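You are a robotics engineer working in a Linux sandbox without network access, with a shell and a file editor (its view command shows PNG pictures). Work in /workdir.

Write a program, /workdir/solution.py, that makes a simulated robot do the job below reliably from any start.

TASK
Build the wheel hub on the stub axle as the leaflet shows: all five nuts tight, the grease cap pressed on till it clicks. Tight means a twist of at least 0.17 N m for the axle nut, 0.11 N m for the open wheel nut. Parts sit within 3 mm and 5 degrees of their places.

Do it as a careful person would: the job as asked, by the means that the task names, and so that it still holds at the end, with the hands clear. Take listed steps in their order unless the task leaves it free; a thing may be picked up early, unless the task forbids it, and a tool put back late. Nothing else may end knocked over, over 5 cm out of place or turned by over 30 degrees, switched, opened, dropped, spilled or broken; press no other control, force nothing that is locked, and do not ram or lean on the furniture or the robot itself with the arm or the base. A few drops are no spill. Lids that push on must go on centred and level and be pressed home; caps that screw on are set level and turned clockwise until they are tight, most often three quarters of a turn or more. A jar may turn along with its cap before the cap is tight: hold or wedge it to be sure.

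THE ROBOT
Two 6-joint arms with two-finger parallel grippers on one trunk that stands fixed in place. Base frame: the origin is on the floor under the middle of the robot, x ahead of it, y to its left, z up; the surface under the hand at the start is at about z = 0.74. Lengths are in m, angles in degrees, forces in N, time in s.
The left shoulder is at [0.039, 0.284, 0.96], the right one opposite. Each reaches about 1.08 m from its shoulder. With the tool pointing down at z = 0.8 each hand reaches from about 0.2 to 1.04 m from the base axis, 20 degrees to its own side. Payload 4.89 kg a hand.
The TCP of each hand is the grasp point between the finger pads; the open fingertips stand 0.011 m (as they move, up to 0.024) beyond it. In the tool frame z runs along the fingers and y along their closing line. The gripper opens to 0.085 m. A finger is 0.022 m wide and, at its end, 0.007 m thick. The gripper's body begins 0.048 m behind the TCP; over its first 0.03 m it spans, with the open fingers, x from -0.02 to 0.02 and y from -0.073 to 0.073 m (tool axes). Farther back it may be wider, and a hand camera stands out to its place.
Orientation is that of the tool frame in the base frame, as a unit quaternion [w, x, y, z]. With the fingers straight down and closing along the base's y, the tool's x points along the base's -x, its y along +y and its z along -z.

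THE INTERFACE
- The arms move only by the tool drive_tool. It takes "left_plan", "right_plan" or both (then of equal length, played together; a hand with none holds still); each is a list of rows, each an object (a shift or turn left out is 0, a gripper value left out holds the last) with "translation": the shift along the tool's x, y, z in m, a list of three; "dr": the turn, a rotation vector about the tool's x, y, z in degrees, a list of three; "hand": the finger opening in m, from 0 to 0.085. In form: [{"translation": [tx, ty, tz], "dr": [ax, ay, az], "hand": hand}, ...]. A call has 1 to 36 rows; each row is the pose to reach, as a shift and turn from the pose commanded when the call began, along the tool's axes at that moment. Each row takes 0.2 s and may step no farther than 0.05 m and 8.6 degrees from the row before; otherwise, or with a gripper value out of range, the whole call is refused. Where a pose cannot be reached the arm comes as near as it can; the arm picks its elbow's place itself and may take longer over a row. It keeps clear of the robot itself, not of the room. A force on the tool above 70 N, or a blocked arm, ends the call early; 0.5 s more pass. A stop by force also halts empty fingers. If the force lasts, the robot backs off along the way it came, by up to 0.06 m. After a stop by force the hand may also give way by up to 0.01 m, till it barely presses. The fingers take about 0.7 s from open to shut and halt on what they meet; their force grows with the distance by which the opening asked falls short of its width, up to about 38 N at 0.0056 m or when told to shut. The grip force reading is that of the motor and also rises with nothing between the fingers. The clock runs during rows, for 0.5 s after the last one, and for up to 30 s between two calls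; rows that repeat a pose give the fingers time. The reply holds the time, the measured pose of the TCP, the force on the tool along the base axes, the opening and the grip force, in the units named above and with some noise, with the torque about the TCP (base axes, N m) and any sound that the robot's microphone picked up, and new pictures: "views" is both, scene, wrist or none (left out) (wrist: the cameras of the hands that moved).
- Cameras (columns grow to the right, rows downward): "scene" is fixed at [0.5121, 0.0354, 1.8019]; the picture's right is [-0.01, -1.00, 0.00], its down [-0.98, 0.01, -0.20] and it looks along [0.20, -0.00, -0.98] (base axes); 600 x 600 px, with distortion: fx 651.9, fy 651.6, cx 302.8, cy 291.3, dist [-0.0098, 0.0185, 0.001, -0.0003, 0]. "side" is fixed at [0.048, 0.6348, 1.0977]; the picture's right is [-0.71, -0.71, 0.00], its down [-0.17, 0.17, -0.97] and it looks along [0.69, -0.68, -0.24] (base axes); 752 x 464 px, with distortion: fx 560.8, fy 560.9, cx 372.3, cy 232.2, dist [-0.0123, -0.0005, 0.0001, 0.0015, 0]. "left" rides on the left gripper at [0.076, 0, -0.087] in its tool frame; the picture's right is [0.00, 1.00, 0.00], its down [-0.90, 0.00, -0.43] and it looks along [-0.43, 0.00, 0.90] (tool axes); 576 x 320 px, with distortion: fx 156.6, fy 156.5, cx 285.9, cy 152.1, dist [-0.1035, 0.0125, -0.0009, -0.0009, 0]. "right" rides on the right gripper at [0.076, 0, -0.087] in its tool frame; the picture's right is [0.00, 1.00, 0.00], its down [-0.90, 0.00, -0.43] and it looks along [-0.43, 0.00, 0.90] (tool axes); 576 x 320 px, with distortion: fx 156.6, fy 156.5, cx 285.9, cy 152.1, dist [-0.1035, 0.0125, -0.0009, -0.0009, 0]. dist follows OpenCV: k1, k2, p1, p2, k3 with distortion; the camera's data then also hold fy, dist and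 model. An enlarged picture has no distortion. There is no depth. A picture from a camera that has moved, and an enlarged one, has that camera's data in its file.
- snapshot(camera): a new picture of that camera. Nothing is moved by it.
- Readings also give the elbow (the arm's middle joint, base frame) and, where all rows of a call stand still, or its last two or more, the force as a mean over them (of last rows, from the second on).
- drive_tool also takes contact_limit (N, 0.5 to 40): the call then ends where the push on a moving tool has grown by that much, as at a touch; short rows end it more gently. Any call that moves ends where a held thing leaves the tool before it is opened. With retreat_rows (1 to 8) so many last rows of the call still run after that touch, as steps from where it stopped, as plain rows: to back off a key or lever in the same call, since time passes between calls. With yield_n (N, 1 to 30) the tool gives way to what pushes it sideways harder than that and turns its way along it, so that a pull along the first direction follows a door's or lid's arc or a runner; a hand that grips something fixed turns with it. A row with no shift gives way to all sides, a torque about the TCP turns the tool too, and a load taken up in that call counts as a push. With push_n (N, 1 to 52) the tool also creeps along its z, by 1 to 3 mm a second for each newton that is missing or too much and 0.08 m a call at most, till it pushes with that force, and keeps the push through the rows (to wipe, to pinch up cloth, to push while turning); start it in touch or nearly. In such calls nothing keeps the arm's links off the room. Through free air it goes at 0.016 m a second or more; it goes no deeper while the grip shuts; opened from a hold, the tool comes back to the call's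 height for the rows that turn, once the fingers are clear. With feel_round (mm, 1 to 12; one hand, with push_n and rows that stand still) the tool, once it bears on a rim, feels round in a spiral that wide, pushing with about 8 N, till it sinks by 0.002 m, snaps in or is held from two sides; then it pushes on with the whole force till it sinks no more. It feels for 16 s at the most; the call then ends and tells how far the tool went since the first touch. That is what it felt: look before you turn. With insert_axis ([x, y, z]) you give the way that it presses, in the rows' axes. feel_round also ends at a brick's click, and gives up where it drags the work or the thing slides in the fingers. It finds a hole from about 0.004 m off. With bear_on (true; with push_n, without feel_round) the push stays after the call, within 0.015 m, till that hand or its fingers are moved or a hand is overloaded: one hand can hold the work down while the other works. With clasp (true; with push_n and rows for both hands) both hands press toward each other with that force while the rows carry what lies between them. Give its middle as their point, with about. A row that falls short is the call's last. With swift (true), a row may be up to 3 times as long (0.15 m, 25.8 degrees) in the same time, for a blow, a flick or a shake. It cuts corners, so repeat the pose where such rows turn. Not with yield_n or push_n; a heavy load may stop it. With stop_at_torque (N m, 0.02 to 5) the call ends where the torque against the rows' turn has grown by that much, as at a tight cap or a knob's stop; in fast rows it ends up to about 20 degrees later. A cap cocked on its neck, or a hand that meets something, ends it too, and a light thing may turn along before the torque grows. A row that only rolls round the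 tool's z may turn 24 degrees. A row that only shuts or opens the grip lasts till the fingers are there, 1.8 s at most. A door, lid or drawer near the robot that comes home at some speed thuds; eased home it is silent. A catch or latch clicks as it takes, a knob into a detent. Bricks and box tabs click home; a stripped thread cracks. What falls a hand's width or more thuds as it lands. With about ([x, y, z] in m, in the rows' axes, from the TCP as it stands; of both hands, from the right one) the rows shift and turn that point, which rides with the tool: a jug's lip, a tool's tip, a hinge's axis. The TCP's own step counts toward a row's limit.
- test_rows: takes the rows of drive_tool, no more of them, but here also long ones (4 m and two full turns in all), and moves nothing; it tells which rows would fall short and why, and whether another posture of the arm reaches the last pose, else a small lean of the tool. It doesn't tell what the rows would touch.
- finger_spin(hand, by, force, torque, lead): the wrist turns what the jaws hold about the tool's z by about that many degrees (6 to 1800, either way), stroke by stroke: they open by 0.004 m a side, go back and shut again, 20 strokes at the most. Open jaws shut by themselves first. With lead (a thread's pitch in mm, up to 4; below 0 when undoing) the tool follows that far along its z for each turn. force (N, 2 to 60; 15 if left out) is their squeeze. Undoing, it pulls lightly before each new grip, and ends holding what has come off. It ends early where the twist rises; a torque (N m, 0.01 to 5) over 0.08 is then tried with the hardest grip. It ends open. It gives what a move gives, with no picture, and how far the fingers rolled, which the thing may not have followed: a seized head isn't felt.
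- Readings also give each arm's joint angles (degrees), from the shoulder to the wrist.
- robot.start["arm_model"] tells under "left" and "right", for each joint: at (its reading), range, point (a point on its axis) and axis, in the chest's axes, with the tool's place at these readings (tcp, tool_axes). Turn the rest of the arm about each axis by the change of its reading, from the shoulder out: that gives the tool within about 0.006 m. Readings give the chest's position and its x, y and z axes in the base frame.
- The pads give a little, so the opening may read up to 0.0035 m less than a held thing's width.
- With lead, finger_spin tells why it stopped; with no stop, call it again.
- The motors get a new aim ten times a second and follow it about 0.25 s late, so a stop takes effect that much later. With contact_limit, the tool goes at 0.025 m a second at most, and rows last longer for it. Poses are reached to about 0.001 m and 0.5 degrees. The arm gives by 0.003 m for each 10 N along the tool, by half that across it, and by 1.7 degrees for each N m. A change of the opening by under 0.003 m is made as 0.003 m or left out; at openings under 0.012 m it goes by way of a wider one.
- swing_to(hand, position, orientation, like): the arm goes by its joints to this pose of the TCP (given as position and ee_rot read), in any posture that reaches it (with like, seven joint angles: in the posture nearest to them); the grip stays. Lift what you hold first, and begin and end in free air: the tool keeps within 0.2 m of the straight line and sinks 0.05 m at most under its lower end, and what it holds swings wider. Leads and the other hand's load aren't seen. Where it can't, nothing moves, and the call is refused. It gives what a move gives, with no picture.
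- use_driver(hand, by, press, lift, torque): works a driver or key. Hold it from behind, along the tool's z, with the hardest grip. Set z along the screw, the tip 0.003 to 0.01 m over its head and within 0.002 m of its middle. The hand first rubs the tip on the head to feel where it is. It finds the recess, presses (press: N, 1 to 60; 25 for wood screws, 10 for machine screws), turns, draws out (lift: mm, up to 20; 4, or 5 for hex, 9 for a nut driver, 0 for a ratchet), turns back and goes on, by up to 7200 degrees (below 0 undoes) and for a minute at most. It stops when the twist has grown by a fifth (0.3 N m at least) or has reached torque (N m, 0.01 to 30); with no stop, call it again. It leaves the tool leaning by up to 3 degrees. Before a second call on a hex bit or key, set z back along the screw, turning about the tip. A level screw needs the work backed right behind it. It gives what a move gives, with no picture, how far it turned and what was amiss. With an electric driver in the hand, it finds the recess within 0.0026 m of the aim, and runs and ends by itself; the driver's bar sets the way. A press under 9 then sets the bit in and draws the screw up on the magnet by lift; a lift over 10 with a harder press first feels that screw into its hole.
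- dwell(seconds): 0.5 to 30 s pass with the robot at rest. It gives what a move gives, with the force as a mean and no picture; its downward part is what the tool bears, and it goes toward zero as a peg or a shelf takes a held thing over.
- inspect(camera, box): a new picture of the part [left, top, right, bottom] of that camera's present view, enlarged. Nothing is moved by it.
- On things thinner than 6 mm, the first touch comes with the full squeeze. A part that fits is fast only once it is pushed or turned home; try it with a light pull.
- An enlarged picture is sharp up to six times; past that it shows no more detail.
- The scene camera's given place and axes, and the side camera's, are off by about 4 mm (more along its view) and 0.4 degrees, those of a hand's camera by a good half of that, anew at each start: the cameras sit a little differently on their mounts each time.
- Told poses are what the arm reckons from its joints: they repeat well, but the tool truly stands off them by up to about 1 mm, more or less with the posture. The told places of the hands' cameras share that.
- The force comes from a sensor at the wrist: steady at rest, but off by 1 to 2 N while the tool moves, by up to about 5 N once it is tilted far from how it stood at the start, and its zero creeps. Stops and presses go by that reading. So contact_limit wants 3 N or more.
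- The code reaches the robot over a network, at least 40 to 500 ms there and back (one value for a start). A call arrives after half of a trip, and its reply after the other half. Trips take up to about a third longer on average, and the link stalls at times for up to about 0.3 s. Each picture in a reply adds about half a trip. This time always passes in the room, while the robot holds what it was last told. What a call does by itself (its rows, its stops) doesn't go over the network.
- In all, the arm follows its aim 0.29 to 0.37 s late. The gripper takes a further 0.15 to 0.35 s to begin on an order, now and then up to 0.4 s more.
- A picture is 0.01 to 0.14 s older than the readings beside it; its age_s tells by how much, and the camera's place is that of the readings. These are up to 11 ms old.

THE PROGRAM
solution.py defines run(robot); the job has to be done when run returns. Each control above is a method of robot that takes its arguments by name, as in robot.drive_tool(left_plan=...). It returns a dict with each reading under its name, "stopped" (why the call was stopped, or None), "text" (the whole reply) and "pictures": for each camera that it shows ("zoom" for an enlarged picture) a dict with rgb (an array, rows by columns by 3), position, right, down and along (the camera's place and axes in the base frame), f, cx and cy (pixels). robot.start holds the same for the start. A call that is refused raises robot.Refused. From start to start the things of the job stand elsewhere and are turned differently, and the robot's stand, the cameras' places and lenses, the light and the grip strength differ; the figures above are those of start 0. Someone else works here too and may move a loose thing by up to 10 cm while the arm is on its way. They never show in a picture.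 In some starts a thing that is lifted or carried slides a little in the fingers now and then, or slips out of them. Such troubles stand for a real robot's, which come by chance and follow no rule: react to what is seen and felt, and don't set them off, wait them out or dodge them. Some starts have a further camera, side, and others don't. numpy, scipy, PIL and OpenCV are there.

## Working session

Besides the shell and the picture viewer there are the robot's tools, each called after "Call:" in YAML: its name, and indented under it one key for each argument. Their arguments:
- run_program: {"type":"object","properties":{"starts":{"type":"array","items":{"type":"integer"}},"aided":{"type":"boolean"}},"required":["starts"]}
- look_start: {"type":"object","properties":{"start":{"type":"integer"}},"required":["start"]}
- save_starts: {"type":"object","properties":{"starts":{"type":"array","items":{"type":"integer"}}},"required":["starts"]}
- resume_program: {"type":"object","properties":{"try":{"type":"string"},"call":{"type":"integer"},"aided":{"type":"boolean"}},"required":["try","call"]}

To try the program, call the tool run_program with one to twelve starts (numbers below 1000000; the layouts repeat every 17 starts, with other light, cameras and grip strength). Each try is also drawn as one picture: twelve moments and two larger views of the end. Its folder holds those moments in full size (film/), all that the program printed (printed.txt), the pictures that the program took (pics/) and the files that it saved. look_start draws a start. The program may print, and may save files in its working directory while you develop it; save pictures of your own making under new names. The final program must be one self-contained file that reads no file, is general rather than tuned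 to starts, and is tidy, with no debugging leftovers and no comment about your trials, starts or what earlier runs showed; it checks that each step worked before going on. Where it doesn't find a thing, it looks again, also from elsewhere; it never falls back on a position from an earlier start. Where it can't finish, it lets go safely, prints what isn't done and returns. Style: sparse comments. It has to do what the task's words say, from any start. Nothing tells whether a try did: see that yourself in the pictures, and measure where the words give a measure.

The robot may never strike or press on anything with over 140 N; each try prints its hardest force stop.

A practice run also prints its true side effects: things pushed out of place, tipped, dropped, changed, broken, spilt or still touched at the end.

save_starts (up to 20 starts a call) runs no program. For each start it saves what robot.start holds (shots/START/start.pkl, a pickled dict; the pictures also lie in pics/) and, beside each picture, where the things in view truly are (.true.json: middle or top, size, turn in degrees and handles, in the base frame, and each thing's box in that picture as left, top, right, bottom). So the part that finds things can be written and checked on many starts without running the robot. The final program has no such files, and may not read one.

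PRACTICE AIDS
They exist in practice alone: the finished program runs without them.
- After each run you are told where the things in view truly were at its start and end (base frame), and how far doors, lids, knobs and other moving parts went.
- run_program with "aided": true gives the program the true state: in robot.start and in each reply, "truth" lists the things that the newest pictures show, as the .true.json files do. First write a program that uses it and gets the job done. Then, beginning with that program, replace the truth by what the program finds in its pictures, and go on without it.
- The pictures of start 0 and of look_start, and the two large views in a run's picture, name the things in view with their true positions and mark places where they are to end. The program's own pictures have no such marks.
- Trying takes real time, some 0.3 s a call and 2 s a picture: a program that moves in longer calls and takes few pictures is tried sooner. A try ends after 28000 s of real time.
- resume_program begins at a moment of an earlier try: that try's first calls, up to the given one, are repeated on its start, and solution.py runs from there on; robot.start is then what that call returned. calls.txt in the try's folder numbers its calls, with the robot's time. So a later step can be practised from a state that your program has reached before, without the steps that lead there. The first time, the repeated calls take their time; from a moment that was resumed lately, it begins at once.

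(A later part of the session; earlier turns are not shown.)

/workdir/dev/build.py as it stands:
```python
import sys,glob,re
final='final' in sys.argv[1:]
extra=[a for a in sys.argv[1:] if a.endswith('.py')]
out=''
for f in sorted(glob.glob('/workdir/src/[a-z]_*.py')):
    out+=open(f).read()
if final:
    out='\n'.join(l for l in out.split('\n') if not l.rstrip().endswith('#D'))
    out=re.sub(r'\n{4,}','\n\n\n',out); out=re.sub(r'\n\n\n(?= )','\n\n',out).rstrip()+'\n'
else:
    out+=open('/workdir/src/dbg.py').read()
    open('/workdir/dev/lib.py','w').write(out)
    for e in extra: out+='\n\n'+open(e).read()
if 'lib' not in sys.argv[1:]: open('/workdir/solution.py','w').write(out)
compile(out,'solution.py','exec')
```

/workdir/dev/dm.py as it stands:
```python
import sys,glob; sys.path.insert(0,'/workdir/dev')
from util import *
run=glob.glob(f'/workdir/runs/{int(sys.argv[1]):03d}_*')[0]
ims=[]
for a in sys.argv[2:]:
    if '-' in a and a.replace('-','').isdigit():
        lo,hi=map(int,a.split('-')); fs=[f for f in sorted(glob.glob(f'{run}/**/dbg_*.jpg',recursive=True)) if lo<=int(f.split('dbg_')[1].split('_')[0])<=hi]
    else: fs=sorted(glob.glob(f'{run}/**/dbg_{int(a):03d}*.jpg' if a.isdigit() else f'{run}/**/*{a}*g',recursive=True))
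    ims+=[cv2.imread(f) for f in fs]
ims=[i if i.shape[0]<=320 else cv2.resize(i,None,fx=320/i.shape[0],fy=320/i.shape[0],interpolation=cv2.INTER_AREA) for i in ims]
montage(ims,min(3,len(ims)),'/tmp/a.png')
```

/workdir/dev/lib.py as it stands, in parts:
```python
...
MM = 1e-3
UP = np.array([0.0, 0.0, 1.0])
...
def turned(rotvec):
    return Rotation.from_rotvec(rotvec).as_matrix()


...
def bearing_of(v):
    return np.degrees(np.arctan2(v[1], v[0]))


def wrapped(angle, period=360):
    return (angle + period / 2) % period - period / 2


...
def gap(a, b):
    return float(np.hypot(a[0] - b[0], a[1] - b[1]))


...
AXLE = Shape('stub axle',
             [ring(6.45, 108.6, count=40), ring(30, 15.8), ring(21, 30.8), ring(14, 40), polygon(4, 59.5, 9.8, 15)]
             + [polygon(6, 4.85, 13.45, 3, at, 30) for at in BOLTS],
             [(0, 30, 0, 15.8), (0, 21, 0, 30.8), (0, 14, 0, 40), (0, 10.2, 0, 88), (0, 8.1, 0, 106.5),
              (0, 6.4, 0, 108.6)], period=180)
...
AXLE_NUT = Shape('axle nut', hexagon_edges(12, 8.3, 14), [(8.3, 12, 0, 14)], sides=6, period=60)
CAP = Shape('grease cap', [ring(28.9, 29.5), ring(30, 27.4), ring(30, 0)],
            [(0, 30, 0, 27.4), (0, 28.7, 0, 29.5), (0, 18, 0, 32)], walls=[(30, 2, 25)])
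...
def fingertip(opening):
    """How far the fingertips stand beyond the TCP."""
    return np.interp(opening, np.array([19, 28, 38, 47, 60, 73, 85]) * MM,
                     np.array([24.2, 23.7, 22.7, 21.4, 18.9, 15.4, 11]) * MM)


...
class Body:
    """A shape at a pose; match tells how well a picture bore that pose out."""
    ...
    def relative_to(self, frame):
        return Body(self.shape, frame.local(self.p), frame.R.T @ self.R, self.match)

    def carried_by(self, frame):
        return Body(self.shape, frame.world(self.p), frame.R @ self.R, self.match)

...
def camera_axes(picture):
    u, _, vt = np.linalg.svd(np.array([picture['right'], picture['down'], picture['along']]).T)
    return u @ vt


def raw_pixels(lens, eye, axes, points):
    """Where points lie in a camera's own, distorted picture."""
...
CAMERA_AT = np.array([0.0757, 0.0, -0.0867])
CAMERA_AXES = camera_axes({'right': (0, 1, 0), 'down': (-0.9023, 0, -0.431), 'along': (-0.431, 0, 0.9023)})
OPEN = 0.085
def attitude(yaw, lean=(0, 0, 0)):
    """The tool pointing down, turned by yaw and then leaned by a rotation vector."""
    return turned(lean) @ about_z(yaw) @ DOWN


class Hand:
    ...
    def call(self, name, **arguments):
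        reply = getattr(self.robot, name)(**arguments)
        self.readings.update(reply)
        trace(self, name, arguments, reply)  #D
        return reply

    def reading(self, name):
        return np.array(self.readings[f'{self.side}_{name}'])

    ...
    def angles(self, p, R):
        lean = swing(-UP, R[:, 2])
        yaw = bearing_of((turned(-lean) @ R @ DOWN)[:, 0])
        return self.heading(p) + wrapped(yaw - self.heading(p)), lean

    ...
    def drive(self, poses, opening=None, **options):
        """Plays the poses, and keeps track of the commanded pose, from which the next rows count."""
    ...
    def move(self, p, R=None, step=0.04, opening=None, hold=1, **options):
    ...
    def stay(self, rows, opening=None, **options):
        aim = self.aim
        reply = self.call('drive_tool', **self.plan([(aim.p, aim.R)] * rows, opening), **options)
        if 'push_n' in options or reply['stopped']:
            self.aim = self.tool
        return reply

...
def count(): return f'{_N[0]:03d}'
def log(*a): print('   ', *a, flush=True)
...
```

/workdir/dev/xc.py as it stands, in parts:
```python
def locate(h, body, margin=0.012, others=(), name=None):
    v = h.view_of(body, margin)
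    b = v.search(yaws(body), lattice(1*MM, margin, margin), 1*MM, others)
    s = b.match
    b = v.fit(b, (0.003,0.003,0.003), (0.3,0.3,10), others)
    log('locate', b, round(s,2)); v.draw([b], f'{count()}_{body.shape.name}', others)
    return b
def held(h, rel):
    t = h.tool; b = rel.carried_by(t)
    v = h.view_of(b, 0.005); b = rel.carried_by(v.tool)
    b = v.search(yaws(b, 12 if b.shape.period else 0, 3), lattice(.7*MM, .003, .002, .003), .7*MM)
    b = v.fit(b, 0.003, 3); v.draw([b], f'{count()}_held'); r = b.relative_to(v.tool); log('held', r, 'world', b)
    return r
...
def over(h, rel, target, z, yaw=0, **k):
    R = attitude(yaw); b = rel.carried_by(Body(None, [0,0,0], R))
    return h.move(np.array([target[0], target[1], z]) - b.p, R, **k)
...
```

```bash
cd /workdir && grep -v "^{" runs/008_start0/printed.txt | cut -c1-215 | sed -e "s/('sealed bearing', \[0.72, 0.1, 0.787\][^)]*), //" | sed -n '1,112p' | grep -vE "^\[[0-9]+\] [0-9.]+ L drive_ n[0-9]+ (h85|  )  ?\[" | head -90; ls runs/008_start0 | grep dbg | tr '\n' ' '
```

```text
[1] 82.3 L drive_ n5   [660.  341.1 819.4] yaw 0.0 [ 0. -0.] F [ 1.2 -1.1 -7.4] T [0.17 0.18 0.01] w 57.6 g 37.8 
    held <hub [ 0.3 -0.2 48.8] yaw 152.4 lean [ 0.2 -0.3] m 0.92> world <hub [659.7 340.8 770.6] yaw 27.5 lean [-0.2 -0.3] m 0.92>
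[3] 84.7 L drive_ n9   [659.4 341.1 896.7] yaw 0.0 [0.  0.2] F [-0.3 -0.1 -0.1] T [ 0.01 -0.04  0.  ] w 0.0 g 19.7 stopped in row 7 (left hand): the held thing left the tool; the commanded pose is now the measured o
[4] 85.9 L drive_ n2   [659.8 340.8 899.5] yaw 0.0 [0.1 0.3] F [ 0.  -1.2  0.4] T [ 0.18  0.   -0.01] w 0.0 g 28.5 
[6] 88.4 L drive_ n3   [658.9 341.2 831.4] yaw -0.0 [ 0. -0.] F [-0.1 -1.7 -0.7] T [ 0.23 -0.01  0.01] w 85.3 g 0.1 
    locate <hub [659.4 341.1 740.2] yaw 28.5 lean [-0.  -0.2] m 0.90> 0.7
[8] 90.8 L drive_ n3 h74  [659.5 340.9 832.4] yaw 0.0 [ 0. -0.] F [ 0.1 -0.9 -0.8] T [0.08 0.02 0.02] w 74.4 g 0.0 
[9] 93.5 L drive_ n10  {'contact_limit': 8} [659.2 340.9 789.8] yaw -0.0 [ 0. -0.] F [ 0.  -1.1  0. ] T [0.16 0.   0.01] w 74.4 g 0.0 
[10] 95.8 L drive_ n1 h0  [659.2 341.  789.8] yaw -0.1 [ 0. -0.] F [-0.1 -0.9  0.1] T [ 0.15 -0.12 -0.01] w 57.6 g 37.6 
[11] 97.0 L drive_ n2   [659.2 341.  789.7] yaw -0.1 [ 0.1 -0. ] F [ 0.  -0.7  0.2] T [ 0.12 -0.09  0.  ] w 57.6 g 38.3 
    grip <hub [-0.2 -0.  49.5] yaw 151.4 lean [ 0.2 -0.2] m 0.90>
[12] 98.8 L drive_ n5   [659.2 341.1 819.1] yaw -0.1 [ 0.1 -0. ] F [-0.1 -1.1 -7.9] T [0.14 0.   0.  ] w 57.6 g 37.9 
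    held <hub [-0.2 -0.3 49.1] yaw 151.4 lean [ 0.2 -0.4] m 0.88> world <hub [659.4 340.9 770. ] yaw 28.5 lean [-0.1 -0.4] m 0.88>
[14] 101.6 L drive_ n9   [659.  341.2 914.4] yaw -0.1 [ 0.1 -0. ] F [ 0.  -0.2 -7.1] T [0.05 0.   0.  ] w 57.6 g 37.8 
[15] 105.1 L drive_ n14   [721.2  99.4 914.2] yaw -0.1 [ 0. -0.] F [ 0.2  0.4 -7. ] T [-0.04  0.04  0.  ] w 57.6 g 37.3 
    held <hub [-0.2 -0.3 49.1] yaw 151.3 lean [ 0.2 -0.6] m 0.86> world <hub [721.4  99.1 865.1] yaw 28.6 lean [-0.2 -0.5] m 0.86>
[17] 106.8 L drive_ n3   [721.3  99.7 901. ] yaw -0.1 [ 0.1 -0. ] F [ 0.4 -0.2 -6.3] T [0.03 0.05 0.01] w 57.6 g 37.8 
[18] 111.6 L drive_ n20  {'contact_limit': 8} [721.2 100.  829.5] yaw -0.1 [ 0.1 -0. ] F [-0.4 -0.7 -5. ] T [0.09 0.07 0.  ] w 57.6 g 37.7 stopped in row 20 (left hand): the force on the tool changed by as much as w
[19] 112.7 L dwell   {'seconds': 0.5} [721.2 100.  829.5] yaw -0.1 [0.  0.1] F [-0.3 -0.6 -6.3] T [0.06 0.09 0.02] w 57.6 g 37.9 
    bottom at <hub [721.3  99.7 780.4] yaw 28.6 lean [-0.2 -0.5] m 0.86>
    [('spacer tube', [0.72, 0.1, 0.805], 159.0, 0, [0.794, 0.816]), ('wheel hub', [0.721, 0.1, 0.806], -16.0, 0, [0.78, 0.832])]
[21] 114.2 L drive_ n1 h70  [721.2 100.  829.6] yaw -0.1 [0.  0.1] F [ 0.2 -0.4 -1.6] T [0.09 0.08 0.  ] w 70.4 g 0.1 
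[22] 116.2 L drive_ n6   [721. 100. 890.] yaw -0.1 [0.  0.1] F [-0.2 -0.9 -0.8] T [ 0.13 -0.03 -0.01] w 70.4 g 0.0 
    locate <hub [721.3  99.7 780.3] yaw 36.0 lean [-0.1 -0.2] m 0.80> 0.63
    [('spacer tube', [0.72, 0.1, 0.805], 159.0, 0, [0.794, 0.816]), ('wheel hub', [0.721, 0.1, 0.806], -16.0, 0, [0.78, 0.832])]
[26] 119.2 L drive_ n2   [721.1  99.8 900. ] yaw -0.1 [0.  0.1] F [ 0.1 -0.2 -0.9] T [0.04 0.02 0.  ] w 85.3 g 0.1 
[28] 123.4 L drive_ n4   [ 555.1 -160.5  794.2] yaw -0.1 [0.  0.1] F [-0.4 -0.5 -0.4] T [ 0.07 -0.06  0.02] w 85.3 g 0.1 
    locate <bearing [ 554.2 -160.4  739.5] yaw 0.0 lean [-0. -0.] m 0.98> 0.62
[30] 125.0 L drive_ n3 h63  [ 555.1 -160.5  794.4] yaw 0.5 [-0.   0.1] F [-0.6 -0.1  0.1] T [ 0.01 -0.09  0.03] w 63.3 g 0.0 
[31] 127.0 L drive_ n6  {'contact_limit': 8} [ 555.2 -161.1  769.4] yaw 0.5 [-0.   0.1] F [-0.4 -0.5  0.1] T [ 0.06 -0.04  0.02] w 63.3 g 0.0 
[32] 129.0 L drive_ n1 h0  [ 555.2 -161.   769.6] yaw 0.2 [0.1 0.1] F [-0.7 -0.4  0.7] T [ 0.07 -0.1   0.03] w 46.4 g 38.0 
[33] 130.2 L drive_ n2   [ 555.2 -161.   769.6] yaw 0.2 [0.1 0.1] F [-0.8 -0.5  0.8] T [ 0.1  -0.14  0.02] w 46.4 g 37.5 
    grip <bearing [ 1.   0.6 30.1] yaw -179.8 lean [ 0.1 -0.1] m 0.98>
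[34] 132.0 L drive_ n5   [ 555.1 -161.   799.8] yaw 0.2 [0.1 0.1] F [ 0.1 -1.1 -1.4] T [ 0.16  0.01 -0.01] w 46.4 g 37.6 
    held <bearing [ 1.1 -0.  29.9] yaw -179.8 lean [ 0.2 -0.1] m 0.98> world <bearing [ 554.  -161.   769.9] yaw -0.1 lean [-0.1 -0. ] m 0.98>
[36] 134.7 L drive_ n9   [ 554.9 -160.8  894.7] yaw 0.2 [0.1 0.1] F [ 0.  -1.1 -1.9] T [ 0.15  0.   -0.03] w 46.4 g 37.4 
[37] 138.9 L drive_ n17   [722.6  98.7 894.3] yaw 0.2 [ 0.  -0.3] F [-0.8 -1.6 -1.5] T [ 0.21 -0.13  0.01] w 46.4 g 37.9 
    held <bearing [ 1.1 -0.  29.8] yaw -179.8 lean [ 0.2 -0.1] m 0.99> world <bearing [721.7  98.7 864.5] yaw -0.1 lean [-0.2 -0.5] m 0.99>
[39] 140.4 L drive_ n3   [722.6  99.3 881.6] yaw 0.2 [ 0.  -0.3] F [-0.2 -1.5 -0.7] T [ 0.22 -0.03  0.02] w 46.4 g 37.4 
[40] 143.0 L drive_ n10  {'contact_limit': 8} [722.6  99.6 853.6] yaw -0.2 [-0.1 -0.1] F [-0.9  0.1  1.8] T [ 0.18 -0.04  0.  ] w 46.4 g 38.1 stopped in row 10 (left hand): the force on the tool changed by as much a
[41] 144.1 L dwell   {'seconds': 0.5} [722.7  99.7 853.6] yaw -0.2 [-0.2 -0.1] F [-0.2  0.   1.3] T [ 0.11 -0.1   0.02] w 46.4 g 37.0 
    bottom at <bearing [721.7  99.5 823.8] yaw -0.5 lean [-0.4 -0.2] m 0.99>
    [('sealed bearing', [0.72, 0.1, 0.831], 84.0, 1, [0.823, 0.839]), ('spacer tube', [0.72, 0.1, 0.805], 159.0, 0, [0.794, 0.816]), ('wheel hub', [0.
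[43] 145.6 L drive_ n1 h59  [722.7  99.7 853.7] yaw -0.2 [-0.2 -0.1] F [-0.3 -0.1  1. ] T [ 0.03 -0.05  0.  ] w 59.6 g 0.1 
[44] 147.2 L drive_ n4   [722.4  99.6 889.8] yaw -0.2 [-0.2 -0.1] F [ 0.2 -0.6 -0.5] T [0.07 0.04 0.  ] w 59.6 g 0.0 
    locate <bearing [721.4  99.4 815.6] yaw -0.4 lean [-0.  -0.1] m 0.96> 0.57
    [('sealed bearing', [0.72, 0.1, 0.823], 85.0, 0, [0.816, 0.83]), ('spacer tube', [0.72, 0.1, 0.805], 158.0, 0, [0.794, 0.816]), ('wheel hub', [0.7
[48] 150.3 L drive_ n2   [722.2  99.6 900.2] yaw -0.2 [-0.2 -0.1] F [ 0.7 -0.1 -0.2] T [-0.01  0.09  0.01] w 85.3 g 0.0 
[50] 154.4 L drive_ n4   [ 675.6 -215.1  800.6] yaw -0.2 [0.  0.1] F [ 0.1 -0.3  0.4] T [0.06 0.04 0.02] w 85.3 g 0.1 
    locate <washer [ 675.6 -214.9  757.1] yaw -0.0 lean [-0. -0.] m 0.98> 0.6
[52] 155.9 L drive_ n3 h50  [ 675.7 -215.1  800.7] yaw 0.3 [-0.1  0.1] F [ 0.3 -1.   0.1] T [0.15 0.08 0.04] w 50.4 g 0.1 
[53] 157.9 L drive_ n6  {'contact_limit': 8} [ 675.5 -215.2  779.6] yaw 0.3 [-0.   0.1] F [ 0.5 -0.3  0.6] T [0.05 0.07 0.01] w 50.4 g 0.0 
[54] 160.0 L drive_ n1 h0  [ 675.5 -215.2  779.8] yaw 0.1 [-0.1  0.1] F [ 0.5 -0.7  0.6] T [0.12 0.05 0.03] w 33.5 g 37.4 
[55] 161.1 L drive_ n2   [ 675.5 -215.2  779.8] yaw 0.1 [-0.1  0.1] F [ 0.5 -0.7  0.6] T [0.11 0.05 0.02] w 33.5 g 37.5 
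    grip <washer [-0.2  0.3 22.7] yaw -179.9 lean [-0.1 -0.1] m 0.98>
[56] 162.9 L drive_ n5   [ 675.5 -215.   809.9] yaw 0.1 [-0.1  0.1] F [ 0.  -1.6 -0.7] T [0.23 0.   0.01] w 33.5 g 37.8 
    held <washer [-0.   0.  22.7] yaw -179.9 lean [ 0.2 -0.4] m 0.99> world <washer [ 675.5 -215.   787.2] yaw -0.1 lean [-0.3 -0.3] m 0.99>
[58] 165.4 L drive_ n8   [ 675.4 -215.1  887.7] yaw 0.1 [-0.   0.1] F [ 0.2 -1.  -0.6] T [0.14 0.03 0.01] w 33.5 g 37.9 
[59] 169.6 L drive_ n17   [721.7  99.3 888.3] yaw 0.1 [-0.   0.1] F [-0.8 -1.2 -0.8] T [ 0.15 -0.11  0.  ] w 33.5 g 37.6 
    held <washer [-0.1  0.  22.7] yaw -179.9 lean [ 0.3 -0.3] m 0.94> world <washer [721.7  99.3 865.6] yaw -0.1 lean [-0.4 -0.2] m 0.94>
[61] 171.2 L drive_ n3   [721.4  99.2 874.7] yaw 0.1 [-0.   0.1] F [-0.1 -0.7  0. ] T [ 0.11 -0.02  0.03] w 33.5 g 37.6 
[62] 173.7 L drive_ n8  {'contact_limit': 8} [721.6  99.4 854.6] yaw 0.1 [-0.   0.1] F [-0.6 -1.   1.6] T [ 0.19 -0.03  0.03] w 33.5 g 37.6 stopped in row 8 (left hand): the force on the tool changed by as much as w
[63] 174.7 L dwell   {'seconds': 0.5} [721.6  99.4 854.7] yaw 0.1 [-0.   0.1] F [-0.3 -1.   1.3] T [ 0.17 -0.06  0.02] w 33.5 g 37.5 
    bottom at <washer [721.6  99.4 832. ] yaw -0.0 lean [-0.3 -0.2] m 0.94>
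    [('sealed bearing', [0.72, 0.1, 0.823], 85.0, 0, [0.816, 0.83]), ('spacer tube', [0.72, 0.1, 0.805], 158.0, 0, [0.794, 0.816]), ('wheel hub', [0.7
[65] 176.2 L drive_ n1 h46  [721.5  99.5 854.3] yaw 0.1 [-0.   0.1] F [-0.3 -0.9  1.2] T [0.18 0.05 0.01] w 46.4 g 0.1 
[66] 177.8 L drive_ n4   [721.4  99.3 889.4] yaw 0.1 [-0.   0.1] F [-0.2 -0.2 -1.4] T [ 0.03 -0.02  0.  ] w 46.4 g 0.2 
    locate <washer [721.3  99.2 830.1] yaw -0.0 lean [-0.  0.] m 0.94> 0.65
    [('sealed bearing', [0.72, 0.1, 0.823], 85.0, 0, [0.816, 0.83]), ('spacer tube', [0.72, 0.1, 0.805], 158.0, 0, [0.794, 0.816]), ('wheel hub', [0.7
[70] 180.9 L drive_ n2   [721.3  99.6 899.7] yaw 0.1 [-0.   0.1] F [ 0.4 -0.6 -1. ] T [ 0.09  0.07 -0.01] w 85.3 g 0.0 
[72] 184.2 L drive_ n4   [766.7 -18.5 808. ] yaw -0.1 [ 2.2 -0.2] F [ 0.   3.3 26.5] T [ 1.42  0.35 -0.12] w 86.3 g 2.5 
    locate <axle nut [764.9 -19.9 740.6] yaw -6.2 lean [-0. -0.] m 0.98> 0.46
[74] 186.5 L drive_ n6 h40  [764.9 -24.2 784.5] yaw 23.7 [-1.6  0. ] F [ 3.8 -6.1  7. ] T [ 0.65  0.24 -0.12] w 40.0 g 0.1 
[75] 187.8 L drive_ n5  {'contact_limit': 8} [764.8 -23.3 784.4] yaw 23.5 [-0.6  0.1] F [ 1.2 -2.   2.6] T [ 0.27  0.09 -0.02] w 40.4 g 0.1 stopped in row 3 (left hand): the force on the tool changed by as much as w
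[76] 189.5 L drive_ n1 h0  [763.5 -23.2 783.2] yaw 24.0 [-1.3  0.2] F [ 0.9 -1.8  0.8] T [0.18 0.05 0.  ] w 0.0 g 27.7 
[77] 190.7 L drive_ n2   [763.5 -23.2 783.2] yaw 24.0 [-1.3  0.2] F [ 0.4 -1.4 -0.2] T [ 0.22  0.06 -0.01] w 0.0 g 27.7 
    grip <axle nut [-3.2  3.2 42.6] yaw -149.8 lean [-1.1 -0.7] m 0.98>
[78] 192.3 L drive_ n4   [762.3 -22.2 812.5] yaw 24.0 [-1.2  0.2] F [-0.7 -1.4 -0.5] T [ 0.2  -0.1  -0.01] w 0.0 g 27.4 
    held <axle nut [-1.4  6.5 45.3] yaw -142.5 lean [-1.1 -0.4] m 0.17> world <axle nut [760.8 -16.7 767.1] yaw -13.5 lean [-0.1  0.2] m 0.17>
[80] 194.2 L drive_ n5   [758.8 -21.1 919.8] yaw 0.2 [-0.9 -0. ] F [-0.5 -0.4 -0.1] T [ 0.06 -0.07  0.  ] w 0.0 g 27.5 
[81] 196.0 L drive_ n5   [719.5  93.  920.7] yaw 0.3 [ 0.  -0.1] F [ 0.1 -1.4 -0.3] T [0.2  0.01 0.02] w 0.0 g 28.0 
    held <axle nut [ 1.8  8.8 43.2] yaw -143.3 lean [-0.5 -0.2] m 0.29> world <axle nut [717.7 101.8 877.5] yaw -36.5 lean [ 0.4 -0.2] m 0.29>
[83] 197.8 L drive_ n4   [722.6  90.6 895.7] yaw 0.3 [ 0. -0.] F [ 0.6 -0.8  0. ] T [0.1  0.09 0.03] w 0.0 g 27.6 
[84] 202.4 L drive_ n19  {'contact_limit': 5} [722.7  90.7 877.8] yaw -0.2 [ 0. -0.] F [-1.  -0.4 -0.2] T [ 0.07 -0.14  0.03] w 0.0 g 28.0 
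[85] 203.5 L dwell   {'seconds': 0.5} [722.7  90.7 877.9] yaw -0.2 [ 0. -0.] F [-1.  -0.4 -0.2] T [ 0.06 -0.15  0.02] w 0.0 g 27.6 
    bottom at <axle nut [721.   99.5 834.7] yaw -37.0 lean [ 0.5 -0.2] m 0.29>
    [('sealed bearing', [0.72, 0.1, 0.823], 74.0, 0, [0.816, 0.83]), ('spacer tube', [0.72, 0.1, 0.805], 149.0, 0, [0.794, 0.816]), ('wheel hub', [0.7
[87] 205.9 L finger   {'hand': 'left', 'by': 1800, 'lead': 1.5, 'torque': 0.25} [722.7  90.7 877.9] yaw -0.2 [ 0. -0.] F [-1.  -0.4 -0.1] T [ 0.07 -0.14  0.03] w 0.0 g 28.0 fingers rolled: 0.0 | strokes: 0 | stopped
    [('sealed bearing', [0.72, 0.1, 0.823], 74.0, 0, [0.816, 0.83]), ('spacer tube', [0.72, 0.1, 0.805], 149.0, 0, [0.794, 0.816]), ('wheel hub', [0.7
[89] 208.3 L finger   {'hand': 'left', 'by': 1800, 'lead': 1.5, 'torque': 0.25} [722.7  90.8 877.9] yaw -0.2 [ 0. -0.] F [-1.  -0.4 -0.2] T [ 0.08 -0.15  0.02] w 0.0 g 28.1 fingers rolled: 0.0 | strokes: 0 | stopped
dbg_002_held.jpg dbg_007_hub.jpg dbg_013_held.jpg dbg_016_held.jpg dbg_020_side.jpg dbg_024_hub.jpg dbg_025_side.jpg dbg_029_bearing.jpg dbg_035_held.jpg dbg_038_held.jpg dbg_042_side.jpg dbg_046_bearing.jpg dbg_047_side.jpg dbg_051_washer.jpg dbg_057_held.jpg dbg_060_held.jpg dbg_064_side.jpg dbg_068_washer.jpg dbg_069_side.jpg dbg_073_axle nut.jpg dbg_079_held.jpg dbg_082_held.jpg dbg_086_side.jpg dbg_088_side.jpg dbg_090_side.jpg dbg_092_side.jpg dbg_094_side.jpg 
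```

```bash
cd /workdir && head -3 runs/008_start0/calls.txt; grep -nE " 17[7-9]\.| 18[0-2]\." runs/008_start0/calls.txt; python3 dev/dm.py 8 24 42 46 64 68 86; cat > dev/x3.py <<'EOF'
MP, MR, AX = [-5.65, 2.15, 5.79], [-0.13, 0.04, 0.13], [.7213, .0994, .7397]
def side(L, P, k=60):
    lens = L.sidelens
    u = raw_pixels(lens, lens['position'], camera_axes(lens), np.array([P]))[0]
    r = L.call('inspect', camera='side', box=[int(u[0]-k*1.6), int(u[1]-k), int(u[0]+k*1.6), int(u[1]+k)])
    cv2.imwrite(f'dbg_{count()}_side.jpg', r['pictures']['zoom']['rgb'][:, :, ::-1])
    log([(t['name'][-9:], t['centre'], t['yaw'], t['tilt'], t['foot_top_z']) for t in r.get('truth', []) if gap(t['centre'], P) < 0.09 and t['name'][-3:] in 'nut cap hub'])
def pick2(h, body, width, tipz, ax, extra=0.012):
    p = body.p; want = wrapped(bearing_of(p - ax.p), 180)
    t = h.tool; h.move([t.p[0], t.p[1], 0.9]); h.move([p[0], p[1], 0.9], attitude(want), opening=width + extra)
    h.move([p[0], p[1], p[2] + body.shape.height + 0.06])
    b = locate(h, body)
    yaw = want + wrapped(b.yaw + 30 - want, 60) if b.shape.sides else want
    h.move(b.p + UP * (body.shape.height + 0.05), attitude(yaw), hold=2)
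    h.move(b.p + UP * (tipz + fingertip(width)), attitude(yaw), step=0.005, contact_limit=8)
    h.stay(1, 0); h.stay(2)
    rel = b.relative_to(h.tool); log('grip', rel)
    t = h.tool; h.move(t.p + UP * 0.03, step=0.01)
    return held(h, rel)
def setup(robot):
    rd = dict(robot.start); L = Hand(robot, rd, 'left')
    L.sidelens = robot.snapshot(camera='side')['pictures']['side']
    L.mount = Body(None, CAMERA_AT + np.array(MP) * MM, turned(np.radians(MR)) @ CAMERA_AXES)
    return L, Body(AXLE, AX)
def run(robot):
    L, ax = setup(robot)
    rel = pick2(L, Body(AXLE_NUT, [.765,-.02,.74]), .024, .004, ax)
    t = L.tool; over(L, rel, rel.carried_by(t).p, 0.865, L.angles(t.p, t.R)[0])
    over(L, rel, ax.p, 0.865); rel = held(L, rel)
    over(L, rel, ax.p, 0.852, step=0.01)
    over(L, rel, ax.p, 0.835, step=0.001, contact_limit=5); L.call('dwell', seconds=.5)
    log('bottom at', rel.carried_by(L.tool)); side(L, ax.p + UP * 0.11, 40)
    for k in range(4):
        r = L.call('finger_spin', hand='left', by=1800, lead=1.5, torque=0.25); L.aim = L.tool
        side(L, ax.p + UP * 0.11, 40)
EOF
python3 dev/build.py dev/xc.py dev/x3.py
```

```text
1 0.1 s inspect
2 3.4 s drive_tool
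3 6.2 s drive_tool
122:122 177.8 s drive_tool
123:123 179.4 s drive_tool
124:124 179.5 s inspect
125:125 179.7 s inspect
126:126 180.9 s drive_tool
127:127 182.7 s drive_tool
```

View /tmp/a.png

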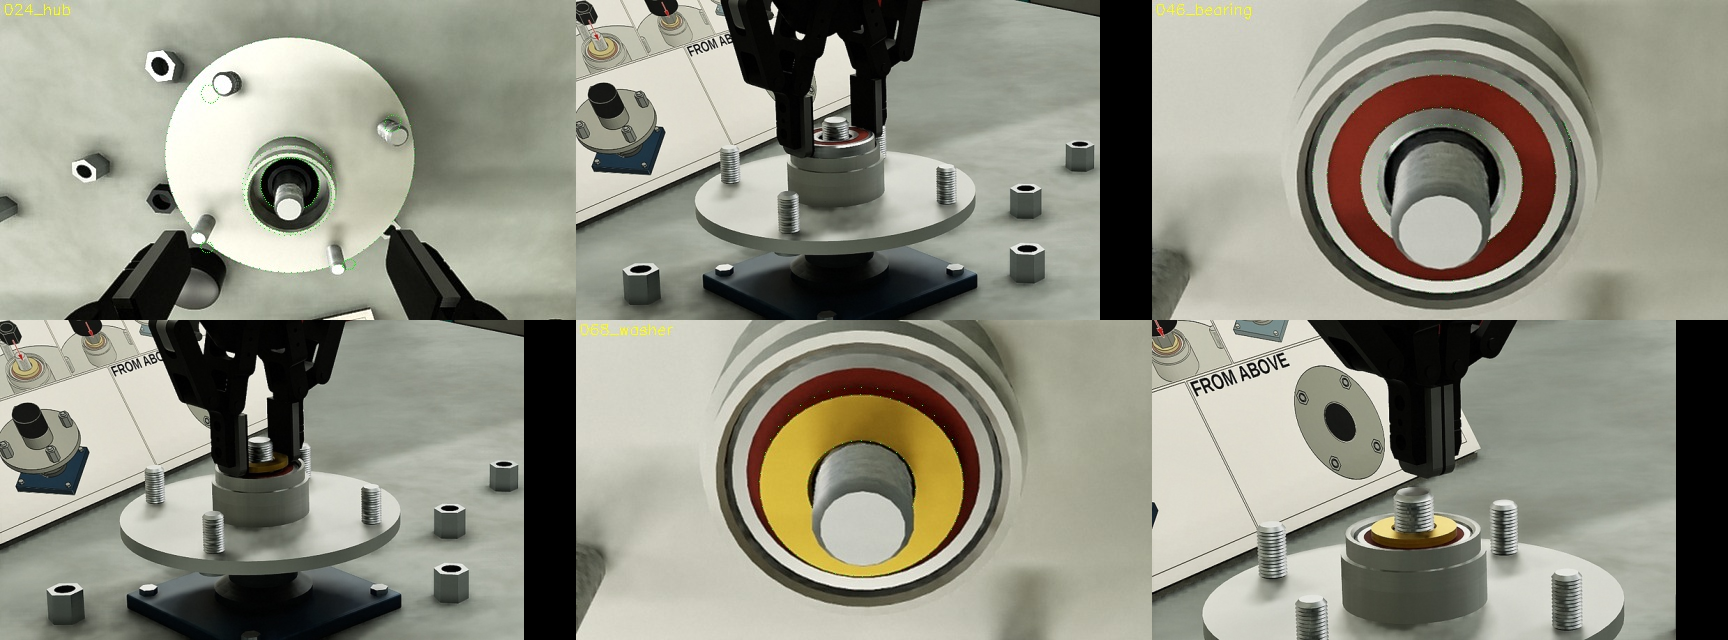

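Call:
resume_program:
  try: "008_start0"
  call: 125
  aided: true

```text
start 0: the program ran to its end; ended at 387 s after 27 calls; force stops 0; side effects: none; picture: runs/009_start0/film.png
truly, at the start (base frame, m): sealed bearing middle [0.645, -0.131, 0.747], turned -77.0 degrees; sealed bearing middle [0.553, -0.16, 0.747], turned 85.0 degrees; spacer tube middle [0.641, -0.058, 0.751], turned 158.0 degrees; wheel hub middle [0.659, 0.341, 0.766], turned -17.0 degrees; thrust washer middle [0.675, -0.215, 0.759], turned -114.0 degrees; axle nut middle [0.764, -0.02, 0.747], turned -126.0 degrees; grease cap middle [0.857, -0.003, 0.756], turned 91.0 degrees; open wheel nut middle [0.732, -0.076, 0.749], turned 72.0 degrees; open wheel nut middle [0.793, 0.194, 0.749], turned -164.0 degrees; open wheel nut middle [0.651, 0.006, 0.749], turned -173.0 degrees; open wheel nut middle [0.774, -0.18, 0.749], turned 67.0 degrees; washer peg middle [0.675, -0.215, 0.751], turned -114.0 degrees
truly, at the end (base frame, m): sealed bearing middle [0.72, 0.1, 0.823], turned 85.0 degrees; wheel hub middle [0.72, 0.1, 0.806], turned -16.0 degrees; thrust washer middle [0.721, 0.099, 0.832], turned -113.0 degrees; axle nut middle [0.72, 0.1, 0.84], turned -63.0 degrees; grease cap middle [0.857, -0.003, 0.756], turned 91.0 degrees; open wheel nut middle [0.732, -0.076, 0.749], turned 72.0 degrees; open wheel nut middle [0.793, 0.194, 0.749], turned -164.0 degrees; open wheel nut middle [0.651, 0.006, 0.749], turned -173.0 degrees; open wheel nut middle [0.774, -0.18, 0.749], turned 67.0 degrees; washer peg middle [0.675, -0.215, 0.751], turned -114.0 degrees; leaflet middle [1.069, 0.023, 0.873], turned -73.0 degrees
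 0.  ] w 24.0 g 38.2 
[12] 200.0 L drive_ n14   [721.7  99.8 893. ] yaw -0.2 [-0.3 -0.2] F [-0.2 -2.1 -0.2] T [ 0.32 -0.03  0.02] w 24.0 g 37.8 
    held <axle nut [-0.1  0.  28.6] yaw 90.1 lean [ 0.2 -0.1] m 1.00> world <axle nut [721.9  99.7 864.4] yaw 89.7 lean [-0.4 -0.2] m 1.00>
[14] 201.6 L drive_ n3   [720.8  99.6 880.4] yaw -0.2 [-0.3 -0.2] F [-0.3 -1.5  0.8] T [ 0.22 -0.04  0.03] w 24.0 g 37.6 
[15] 204.7 L drive_ n18  {'contact_limit': 5} [720.2  99.7 871.4] yaw -0.2 [-0.2 -0.1] F [-0.3 -1.3  0.6] T [0.21 0.   0.02] w 24.0 g 37.8 stopped in row 13 (left hand): the force on the tool changed by as much as was asked; the commanded pose now lies on the row's line, as far along as the tool got
[16] 205.8 L dwell   {'seconds': 0.5} [720.2  99.6 871.4] yaw -0.2 [-0.2 -0.1] F [-2.2 -1.   0.8] T [0.21 0.03 0.02] w 24.0 g 38.1 
    bottom at <axle nut [720.4  99.5 842.8] yaw 89.7 lean [-0.4 -0.2] m 1.00>
    [('wheel hub', [0.72, 0.1, 0.806], -16.0, 0, [0.78, 0.832]), ('axle nut', [0.72, 0.1, 0.849], -30.0, 0, [0.842, 0.856])]
[18] 273.2 L finger   {'hand': 'left', 'by': 1800, 'lead': 1.5, 'torque': 0.25} [720.6  99.6 868.2] yaw -169.4 [0.6 0.7] F [-0.1 -1.1 -0.2] T [0.13 0.01 0.01] w 36.0 g 0.0 fingers rolled: 1070.0 | strokes: 7
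    [('wheel hub', [0.72, 0.1, 0.806], -16.0, 0, [0.78, 0.832]), ('axle nut', [0.72, 0.1, 0.845], -20.0, 0, [0.838, 0.852])]
[20] 337.6 L finger   {'hand': 'left', 'by': 1800, 'lead': 1.5, 'torque': 0.25} [719.7  99.4 865.4] yaw -169.4 [ 0.8 -0.4] F [ 0.2 -0.1 -0.2] T [-0.01  0.01  0.02] w 36.0 g 0.0 fingers rolled: 900.0 | strokes: 6
    [('wheel hub', [0.72, 0.1, 0.806], -16.0, 0, [0.78, 0.832]), ('axle nut', [0.72, 0.1, 0.841], 161.0, 0, [0.834, 0.848])]
[22] 373.2 L finger   {'hand': 'left', 'by': 1800, 'lead': 1.5, 'torque': 0.25} [720.   99.5 864.1] yaw -30.5 [0.7 0. ] F [ 0.2 -1.   0.2] T [ 0.14  0.04 -0.01] w 36.0 g 0.1 fingers rolled: 199.0 | strokes: 4 | stopped: the twist at the wrist rose to the torque asked for
    [('wheel hub', [0.72, 0.1, 0.806], -16.0, 0, [0.78, 0.832]), ('axle nut', [0.72, 0.1, 0.84], -61.0, 0, [0.833, 0.847])]
[24] 386.8 L finger   {'hand': 'left', 'by': 1800, 'lead': 1.5, 'torque': 0.25} [719.9  99.6 864.1] yaw -32.6 [0.6 0.1] F [ 0.7 -0.4  0.1] T [0.05 0.1  0.  ] w 36.0 g 0.0 fingers rolled: 0.0 | strokes: 2 | stopped: the twist at the wrist rose to the torque asked for
    [('wheel hub', [0.72, 0.1, 0.806], -16.0, 0, [0.78, 0.832]), ('axle nut', [0.72, 0.1, 0.84], -63.0, 0, [0.833, 0.847])]
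```

```bash
cd /workdir; cut -c1-330 runs/009_start0/printed.txt; ls runs/009_start0 | grep dbg | tr '\n' ' '; tail -3 runs/009_start0/calls.txt
```

```text
[1] 181.2 L drive_ n2   [721.4  99.4 900.4] yaw 0.1 [-0.   0.1] F [-0.5 -0.3 -1.1] T [ 0.04 -0.05  0.01] w 85.3 g 0.0 
[2] 183.9 L drive_ n10 h36  [764.6 -20.1 900.5] yaw -69.6 [0.2 0. ] F [ 0.3 -0.2  0.1] T [0.01 0.06 0.01] w 36.0 g 0.0 
[3] 185.5 L drive_ n4   [765.6 -20.2 814.2] yaw -69.6 [0.2 0. ] F [ 0.4 -1.   1. ] T [0.13 0.07 0.01] w 36.0 g 0.1 
    locate <axle nut [764.6 -20.1 740.7] yaw -6.3 lean [-0.  0.] m 0.97> 0.39
[5] 187.7 L drive_ n6   [764.8 -20.1 805. ] yaw -96.5 [ 0.2 -0. ] F [-0.2 -0.8  0.4] T [ 0.15 -0.03  0.03] w 36.0 g 0.1 
[6] 190.3 L drive_ n9  {'contact_limit': 8} [764.9 -20.3 768.9] yaw -96.5 [ 0.2 -0. ] F [-0.4 -0.1  0.3] T [ 0.02 -0.04  0.01] w 36.0 g 0.2 
[7] 191.7 L drive_ n1 h0  [764.9 -20.3 769.1] yaw -96.5 [ 0.2 -0. ] F [-0.  -0.2  0.7] T [0.01 0.   0.01] w 24.0 g 37.6 
[8] 192.8 L drive_ n2   [764.9 -20.3 769.1] yaw -96.5 [ 0.2 -0. ] F [ 0.  -0.2  0.8] T [0.04 0.   0.01] w 24.0 g 37.8 
    grip <axle nut [ 0.1 -0.3 28.4] yaw 89.9 lean [ 0.  -0.2] m 0.97>
[9] 194.6 L drive_ n5   [764.8 -20.2 799.3] yaw -96.5 [ 0.2 -0. ] F [-0.3 -1.8 -1.3] T [ 0.27 -0.04  0.01] w 24.0 g 37.6 
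    held <axle nut [-0.1  0.  28.5] yaw 90.0 lean [ 0.1 -0.1] m 0.95> world <axle nut [764.8 -20.3 770.8] yaw -6.4 lean [-0.1  0.1] m 0.95>
[11] 196.4 L drive_ n4   [765.3 -20.3 893.5] yaw -96.5 [ 0.2 -0. ] F [ 0.  -0.7 -1.3] T [ 0.09 -0.02  0.  ] w 24.0 g 38.2 
[12] 200.0 L drive_ n14   [721.7  99.8 893. ] yaw -0.2 [-0.3 -0.2] F [-0.2 -2.1 -0.2] T [ 0.32 -0.03  0.02] w 24.0 g 37.8 
    held <axle nut [-0.1  0.  28.6] yaw 90.1 lean [ 0.2 -0.1] m 1.00> world <axle nut [721.9  99.7 864.4] yaw 89.7 lean [-0.4 -0.2] m 1.00>
[14] 201.6 L drive_ n3   [720.8  99.6 880.4] yaw -0.2 [-0.3 -0.2] F [-0.3 -1.5  0.8] T [ 0.22 -0.04  0.03] w 24.0 g 37.6 
[15] 204.7 L drive_ n18  {'contact_limit': 5} [720.2  99.7 871.4] yaw -0.2 [-0.2 -0.1] F [-0.3 -1.3  0.6] T [0.21 0.   0.02] w 24.0 g 37.8 stopped in row 13 (left hand): the force on the tool changed by as much as was asked; the commanded pose now lies on the row's line, as far along as the tool got
[16] 205.8 L dwell   {'seconds': 0.5} [720.2  99.6 871.4] yaw -0.2 [-0.2 -0.1] F [-2.2 -1.   0.8] T [0.21 0.03 0.02] w 24.0 g 38.1 
    bottom at <axle nut [720.4  99.5 842.8] yaw 89.7 lean [-0.4 -0.2] m 1.00>
    [('wheel hub', [0.72, 0.1, 0.806], -16.0, 0, [0.78, 0.832]), ('axle nut', [0.72, 0.1, 0.849], -30.0, 0, [0.842, 0.856])]
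[18] 273.2 L finger   {'hand': 'left', 'by': 1800, 'lead': 1.5, 'torque': 0.25} [720.6  99.6 868.2] yaw -169.4 [0.6 0.7] F [-0.1 -1.1 -0.2] T [0.13 0.01 0.01] w 36.0 g 0.0 fingers rolled: 1070.0 | strokes: 7
    [('wheel hub', [0.72, 0.1, 0.806], -16.0, 0, [0.78, 0.832]), ('axle nut', [0.72, 0.1, 0.845], -20.0, 0, [0.838, 0.852])]
[20] 337.6 L finger   {'hand': 'left', 'by': 1800, 'lead': 1.5, 'torque': 0.25} [719.7  99.4 865.4] yaw -169.4 [ 0.8 -0.4] F [ 0.2 -0.1 -0.2] T [-0.01  0.01  0.02] w 36.0 g 0.0 fingers rolled: 900.0 | strokes: 6
    [('wheel hub', [0.72, 0.1, 0.806], -16.0, 0, [0.78, 0.832]), ('axle nut', [0.72, 0.1, 0.841], 161.0, 0, [0.834, 0.848])]
[22] 373.2 L finger   {'hand': 'left', 'by': 1800, 'lead': 1.5, 'torque': 0.25} [720.   99.5 864.1] yaw -30.5 [0.7 0. ] F [ 0.2 -1.   0.2] T [ 0.14  0.04 -0.01] w 36.0 g 0.1 fingers rolled: 199.0 | strokes: 4 | stopped: the twist at the wrist rose to the torque asked for
    [('wheel hub', [0.72, 0.1, 0.806], -16.0, 0, [0.78, 0.832]), ('axle nut', [0.72, 0.1, 0.84], -61.0, 0, [0.833, 0.847])]
[24] 386.8 L finger   {'hand': 'left', 'by': 1800, 'lead': 1.5, 'torque': 0.25} [719.9  99.6 864.1] yaw -32.6 [0.6 0.1] F [ 0.7 -0.4  0.1] T [0.05 0.1  0.  ] w 36.0 g 0.0 fingers rolled: 0.0 | strokes: 2 | stopped: the twist at the wrist rose to the torque asked for
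    [('wheel hub', [0.72, 0.1, 0.806], -16.0, 0, [0.78, 0.832]), ('axle nut', [0.72, 0.1, 0.84], -63.0, 0, [0.833, 0.847])]
dbg_004_axle nut.jpg dbg_010_held.jpg dbg_013_held.jpg dbg_017_side.jpg dbg_019_side.jpg dbg_021_side.jpg dbg_023_side.jpg dbg_025_side.jpg 150 373.3 s inspect
151 386.8 s finger_spin
152 386.9 s inspect
```

```bash
cd /workdir && python3 - <<'EOF'
s=open('dev/x3.py').read()
s=s[:s.index('def run(robot)')]
open('dev/x3c.py','w').write(s)
EOF
cat > dev/x4.py <<'EOF'
def run(robot):
    L, ax = setup(robot)
    L.stay(1, 0); L.stay(3)
    t = L.tool; yaw, lean = L.angles(t.p, t.R)
    for k in range(1, 7):
        r = L.drive([(t.p, attitude(yaw - k * 0.7, lean))] * 3)
        if abs(L.reading('wrist_torque')[2]) > 0.25: break
    side(L, ax.p + UP * 0.11, 40)
    L.stay(1, 0.036)
    rel = pick2(L, Body(CAP, [.857,-.003,.74]), .060, .012, ax)
    t = L.tool; over(L, rel, rel.carried_by(t).p, 0.865, L.angles(t.p, t.R)[0], step=0.02)
    over(L, rel, ax.p, 0.865); rel = held(L, rel)
    over(L, rel, ax.p, 0.845, step=0.01)
    over(L, rel, ax.p, 0.82, step=0.002, contact_limit=5); L.call('dwell', seconds=.5)
    log('bottom at', rel.carried_by(L.tool)); side(L, ax.p + UP * 0.11, 40)
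    for f in (10, 20, 30, 40, 50):
        r = L.stay(8, push_n=f)
        log('bottom at', rel.carried_by(L.tool), [k for k in r if not k.startswith(('left', 'right'))]); side(L, ax.p + UP * 0.11, 40)
        if 'click' in r['text']: break
    L.stay(1, 0.075); t = L.tool; L.move([t.p[0], t.p[1], 0.9], step=0.015); L.stay(1, OPEN)
    locate(L, Body(CAP, ax.p + UP * 0.084), 0.004); side(L, ax.p + UP * 0.11, 40)
EOF
python3 dev/build.py dev/xc.py dev/x3c.py dev/x4.py
```

```text
(no output)
```

Call:
resume_program:
  try: "009_start0"
  call: 152
  aided: true

```text
start 0: the program ran to its end; ended at 443 s after 44 calls; force stops 0; side effects: none; picture: runs/010_start0/film.png
truly, at the start (base frame, m): sealed bearing middle [0.645, -0.131, 0.747], turned -77.0 degrees; sealed bearing middle [0.553, -0.16, 0.747], turned 85.0 degrees; spacer tube middle [0.641, -0.058, 0.751], turned 158.0 degrees; wheel hub middle [0.659, 0.341, 0.766], turned -17.0 degrees; thrust washer middle [0.675, -0.215, 0.759], turned -114.0 degrees; axle nut middle [0.764, -0.02, 0.747], turned -126.0 degrees; grease cap middle [0.857, -0.003, 0.756], turned 91.0 degrees; open wheel nut middle [0.732, -0.076, 0.749], turned 72.0 degrees; open wheel nut middle [0.793, 0.194, 0.749], turned -164.0 degrees; open wheel nut middle [0.651, 0.006, 0.749], turned -173.0 degrees; open wheel nut middle [0.774, -0.18, 0.749], turned 67.0 degrees; washer peg middle [0.675, -0.215, 0.751], turned -114.0 degrees
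truly, at the end (base frame, m): sealed bearing middle [0.72, 0.1, 0.823], turned 83.0 degrees; wheel hub middle [0.72, 0.1, 0.806], turned -17.0 degrees; thrust washer middle [0.721, 0.099, 0.832], turned -116.0 degrees; axle nut middle [0.72, 0.1, 0.84], turned -67.0 degrees; grease cap middle [0.72, 0.1, 0.84], turned 124.0 degrees; open wheel nut middle [0.732, -0.076, 0.749], turned 72.0 degrees; open wheel nut middle [0.793, 0.194, 0.749], turned -164.0 degrees; open wheel nut middle [0.651, 0.006, 0.749], turned -173.0 degrees; open wheel nut middle [0.774, -0.18, 0.749], turned 67.0 degrees; washer peg middle [0.675, -0.215, 0.751], turned -114.0 degrees; leaflet middle [1.069, 0.023, 0.873], turned -73.0 degrees
w -0.2 [-0.  -0.2] F [-3.7  1.  17.5] T [0.14 0.19 0.02] w 59.6 g 38.1 heard: snap
    bottom at <grease cap [721.3  99.3 824.8] yaw 37.1 lean [-0.1 -1. ] m 0.85> ['stopped', 'text', 'time', 'chest position', 'chest axes', 'heard', 'truth', 'pictures']
    [('wheel hub', [0.72, 0.1, 0.806], -16.0, 0, [0.78, 0.832]), ('axle nut', [0.72, 0.1, 0.84], -67.0, 0, [0.833, 0.847]), ('rease cap', [0.72, 0.1, 0.84], 128.0, 0, [0.824, 0.856])]
[32] 431.8 L drive_ n8  {'push_n': 30} [722.5  99.4 850.3] yaw -0.0 [-0.1 -0.5] F [-4.6  1.5 24.8] T [0.16 0.03 0.13] w 59.6 g 37.4 
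    bottom at <grease cap [722.4  99.3 819.3] yaw 37.3 lean [-0.2 -1.2] m 0.85> ['stopped', 'text', 'time', 'chest position', 'chest axes', 'truth', 'pictures']
    [('wheel hub', [0.72, 0.1, 0.806], -17.0, 0, [0.78, 0.832]), ('axle nut', [0.72, 0.1, 0.84], -67.0, 0, [0.833, 0.847]), ('rease cap', [0.72, 0.1, 0.84], 126.0, 0, [0.824, 0.856])]
[34] 434.3 L drive_ n8  {'push_n': 40} [723.6  99.5 839.4] yaw 0.2 [-0.1 -0.7] F [-3.   2.1 32.6] T [0.27 0.06 0.14] w 59.2 g 35.1 
    bottom at <grease cap [723.6  99.4 808.4] yaw 37.6 lean [-0.2 -1.4] m 0.85> ['stopped', 'text', 'time', 'chest position', 'chest axes', 'truth', 'pictures']
    [('wheel hub', [0.72, 0.1, 0.806], -17.0, 0, [0.78, 0.832]), ('axle nut', [0.72, 0.1, 0.84], -67.0, 0, [0.833, 0.847]), ('rease cap', [0.72, 0.1, 0.84], 124.0, 0, [0.824, 0.856])]
[36] 436.8 L drive_ n8  {'push_n': 50} [724.4  99.2 824.3] yaw 0.1 [-0.2 -0.5] F [-3.6  2.9 39.8] T [0.08 0.36 0.05] w 58.8 g 36.4 
    bottom at <grease cap [724.3  99.  793.3] yaw 37.4 lean [-0.4 -1.2] m 0.85> ['stopped', 'text', 'time', 'chest position', 'chest axes', 'truth', 'pictures']
    [('wheel hub', [0.72, 0.1, 0.806], -17.0, 0, [0.78, 0.832]), ('axle nut', [0.72, 0.1, 0.84], -67.0, 0, [0.833, 0.847]), ('rease cap', [0.72, 0.1, 0.84], 124.0, 0, [0.824, 0.856])]
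[38] 439.1 L drive_ n1 h75  [724.3  99.2 824.3] yaw 0.1 [-0.2 -0.5] F [ 0.3 -0.2  1.1] T [-0.01  0.05  0.01] w 75.2 g 0.0 
[39] 441.3 L drive_ n7   [721.9  99.4 875.2] yaw 0.1 [-0.2 -0. ] F [ 0.3 -0.4  0.1] T [ 0.04  0.04 -0.01] w 75.2 g 0.0 
[40] 442.7 L drive_ n1 h85  [721.9  99.3 875.1] yaw 0.1 [-0.2 -0. ] F [ 0.1 -0.4  0.1] T [ 0.07  0.03 -0.01] w 85.3 g 0.1 
    locate <grease cap [721.   99.3 824.9] yaw 0.0 lean [-0.  -0.2] m 0.90> 0.65
    [('wheel hub', [0.72, 0.1, 0.806], -17.0, 0, [0.78, 0.832]), ('axle nut', [0.72, 0.1, 0.84], -67.0, 0, [0.833, 0.847]), ('rease cap', [0.72, 0.1, 0.84], 124.0, 0, [0.824, 0.856])]
```

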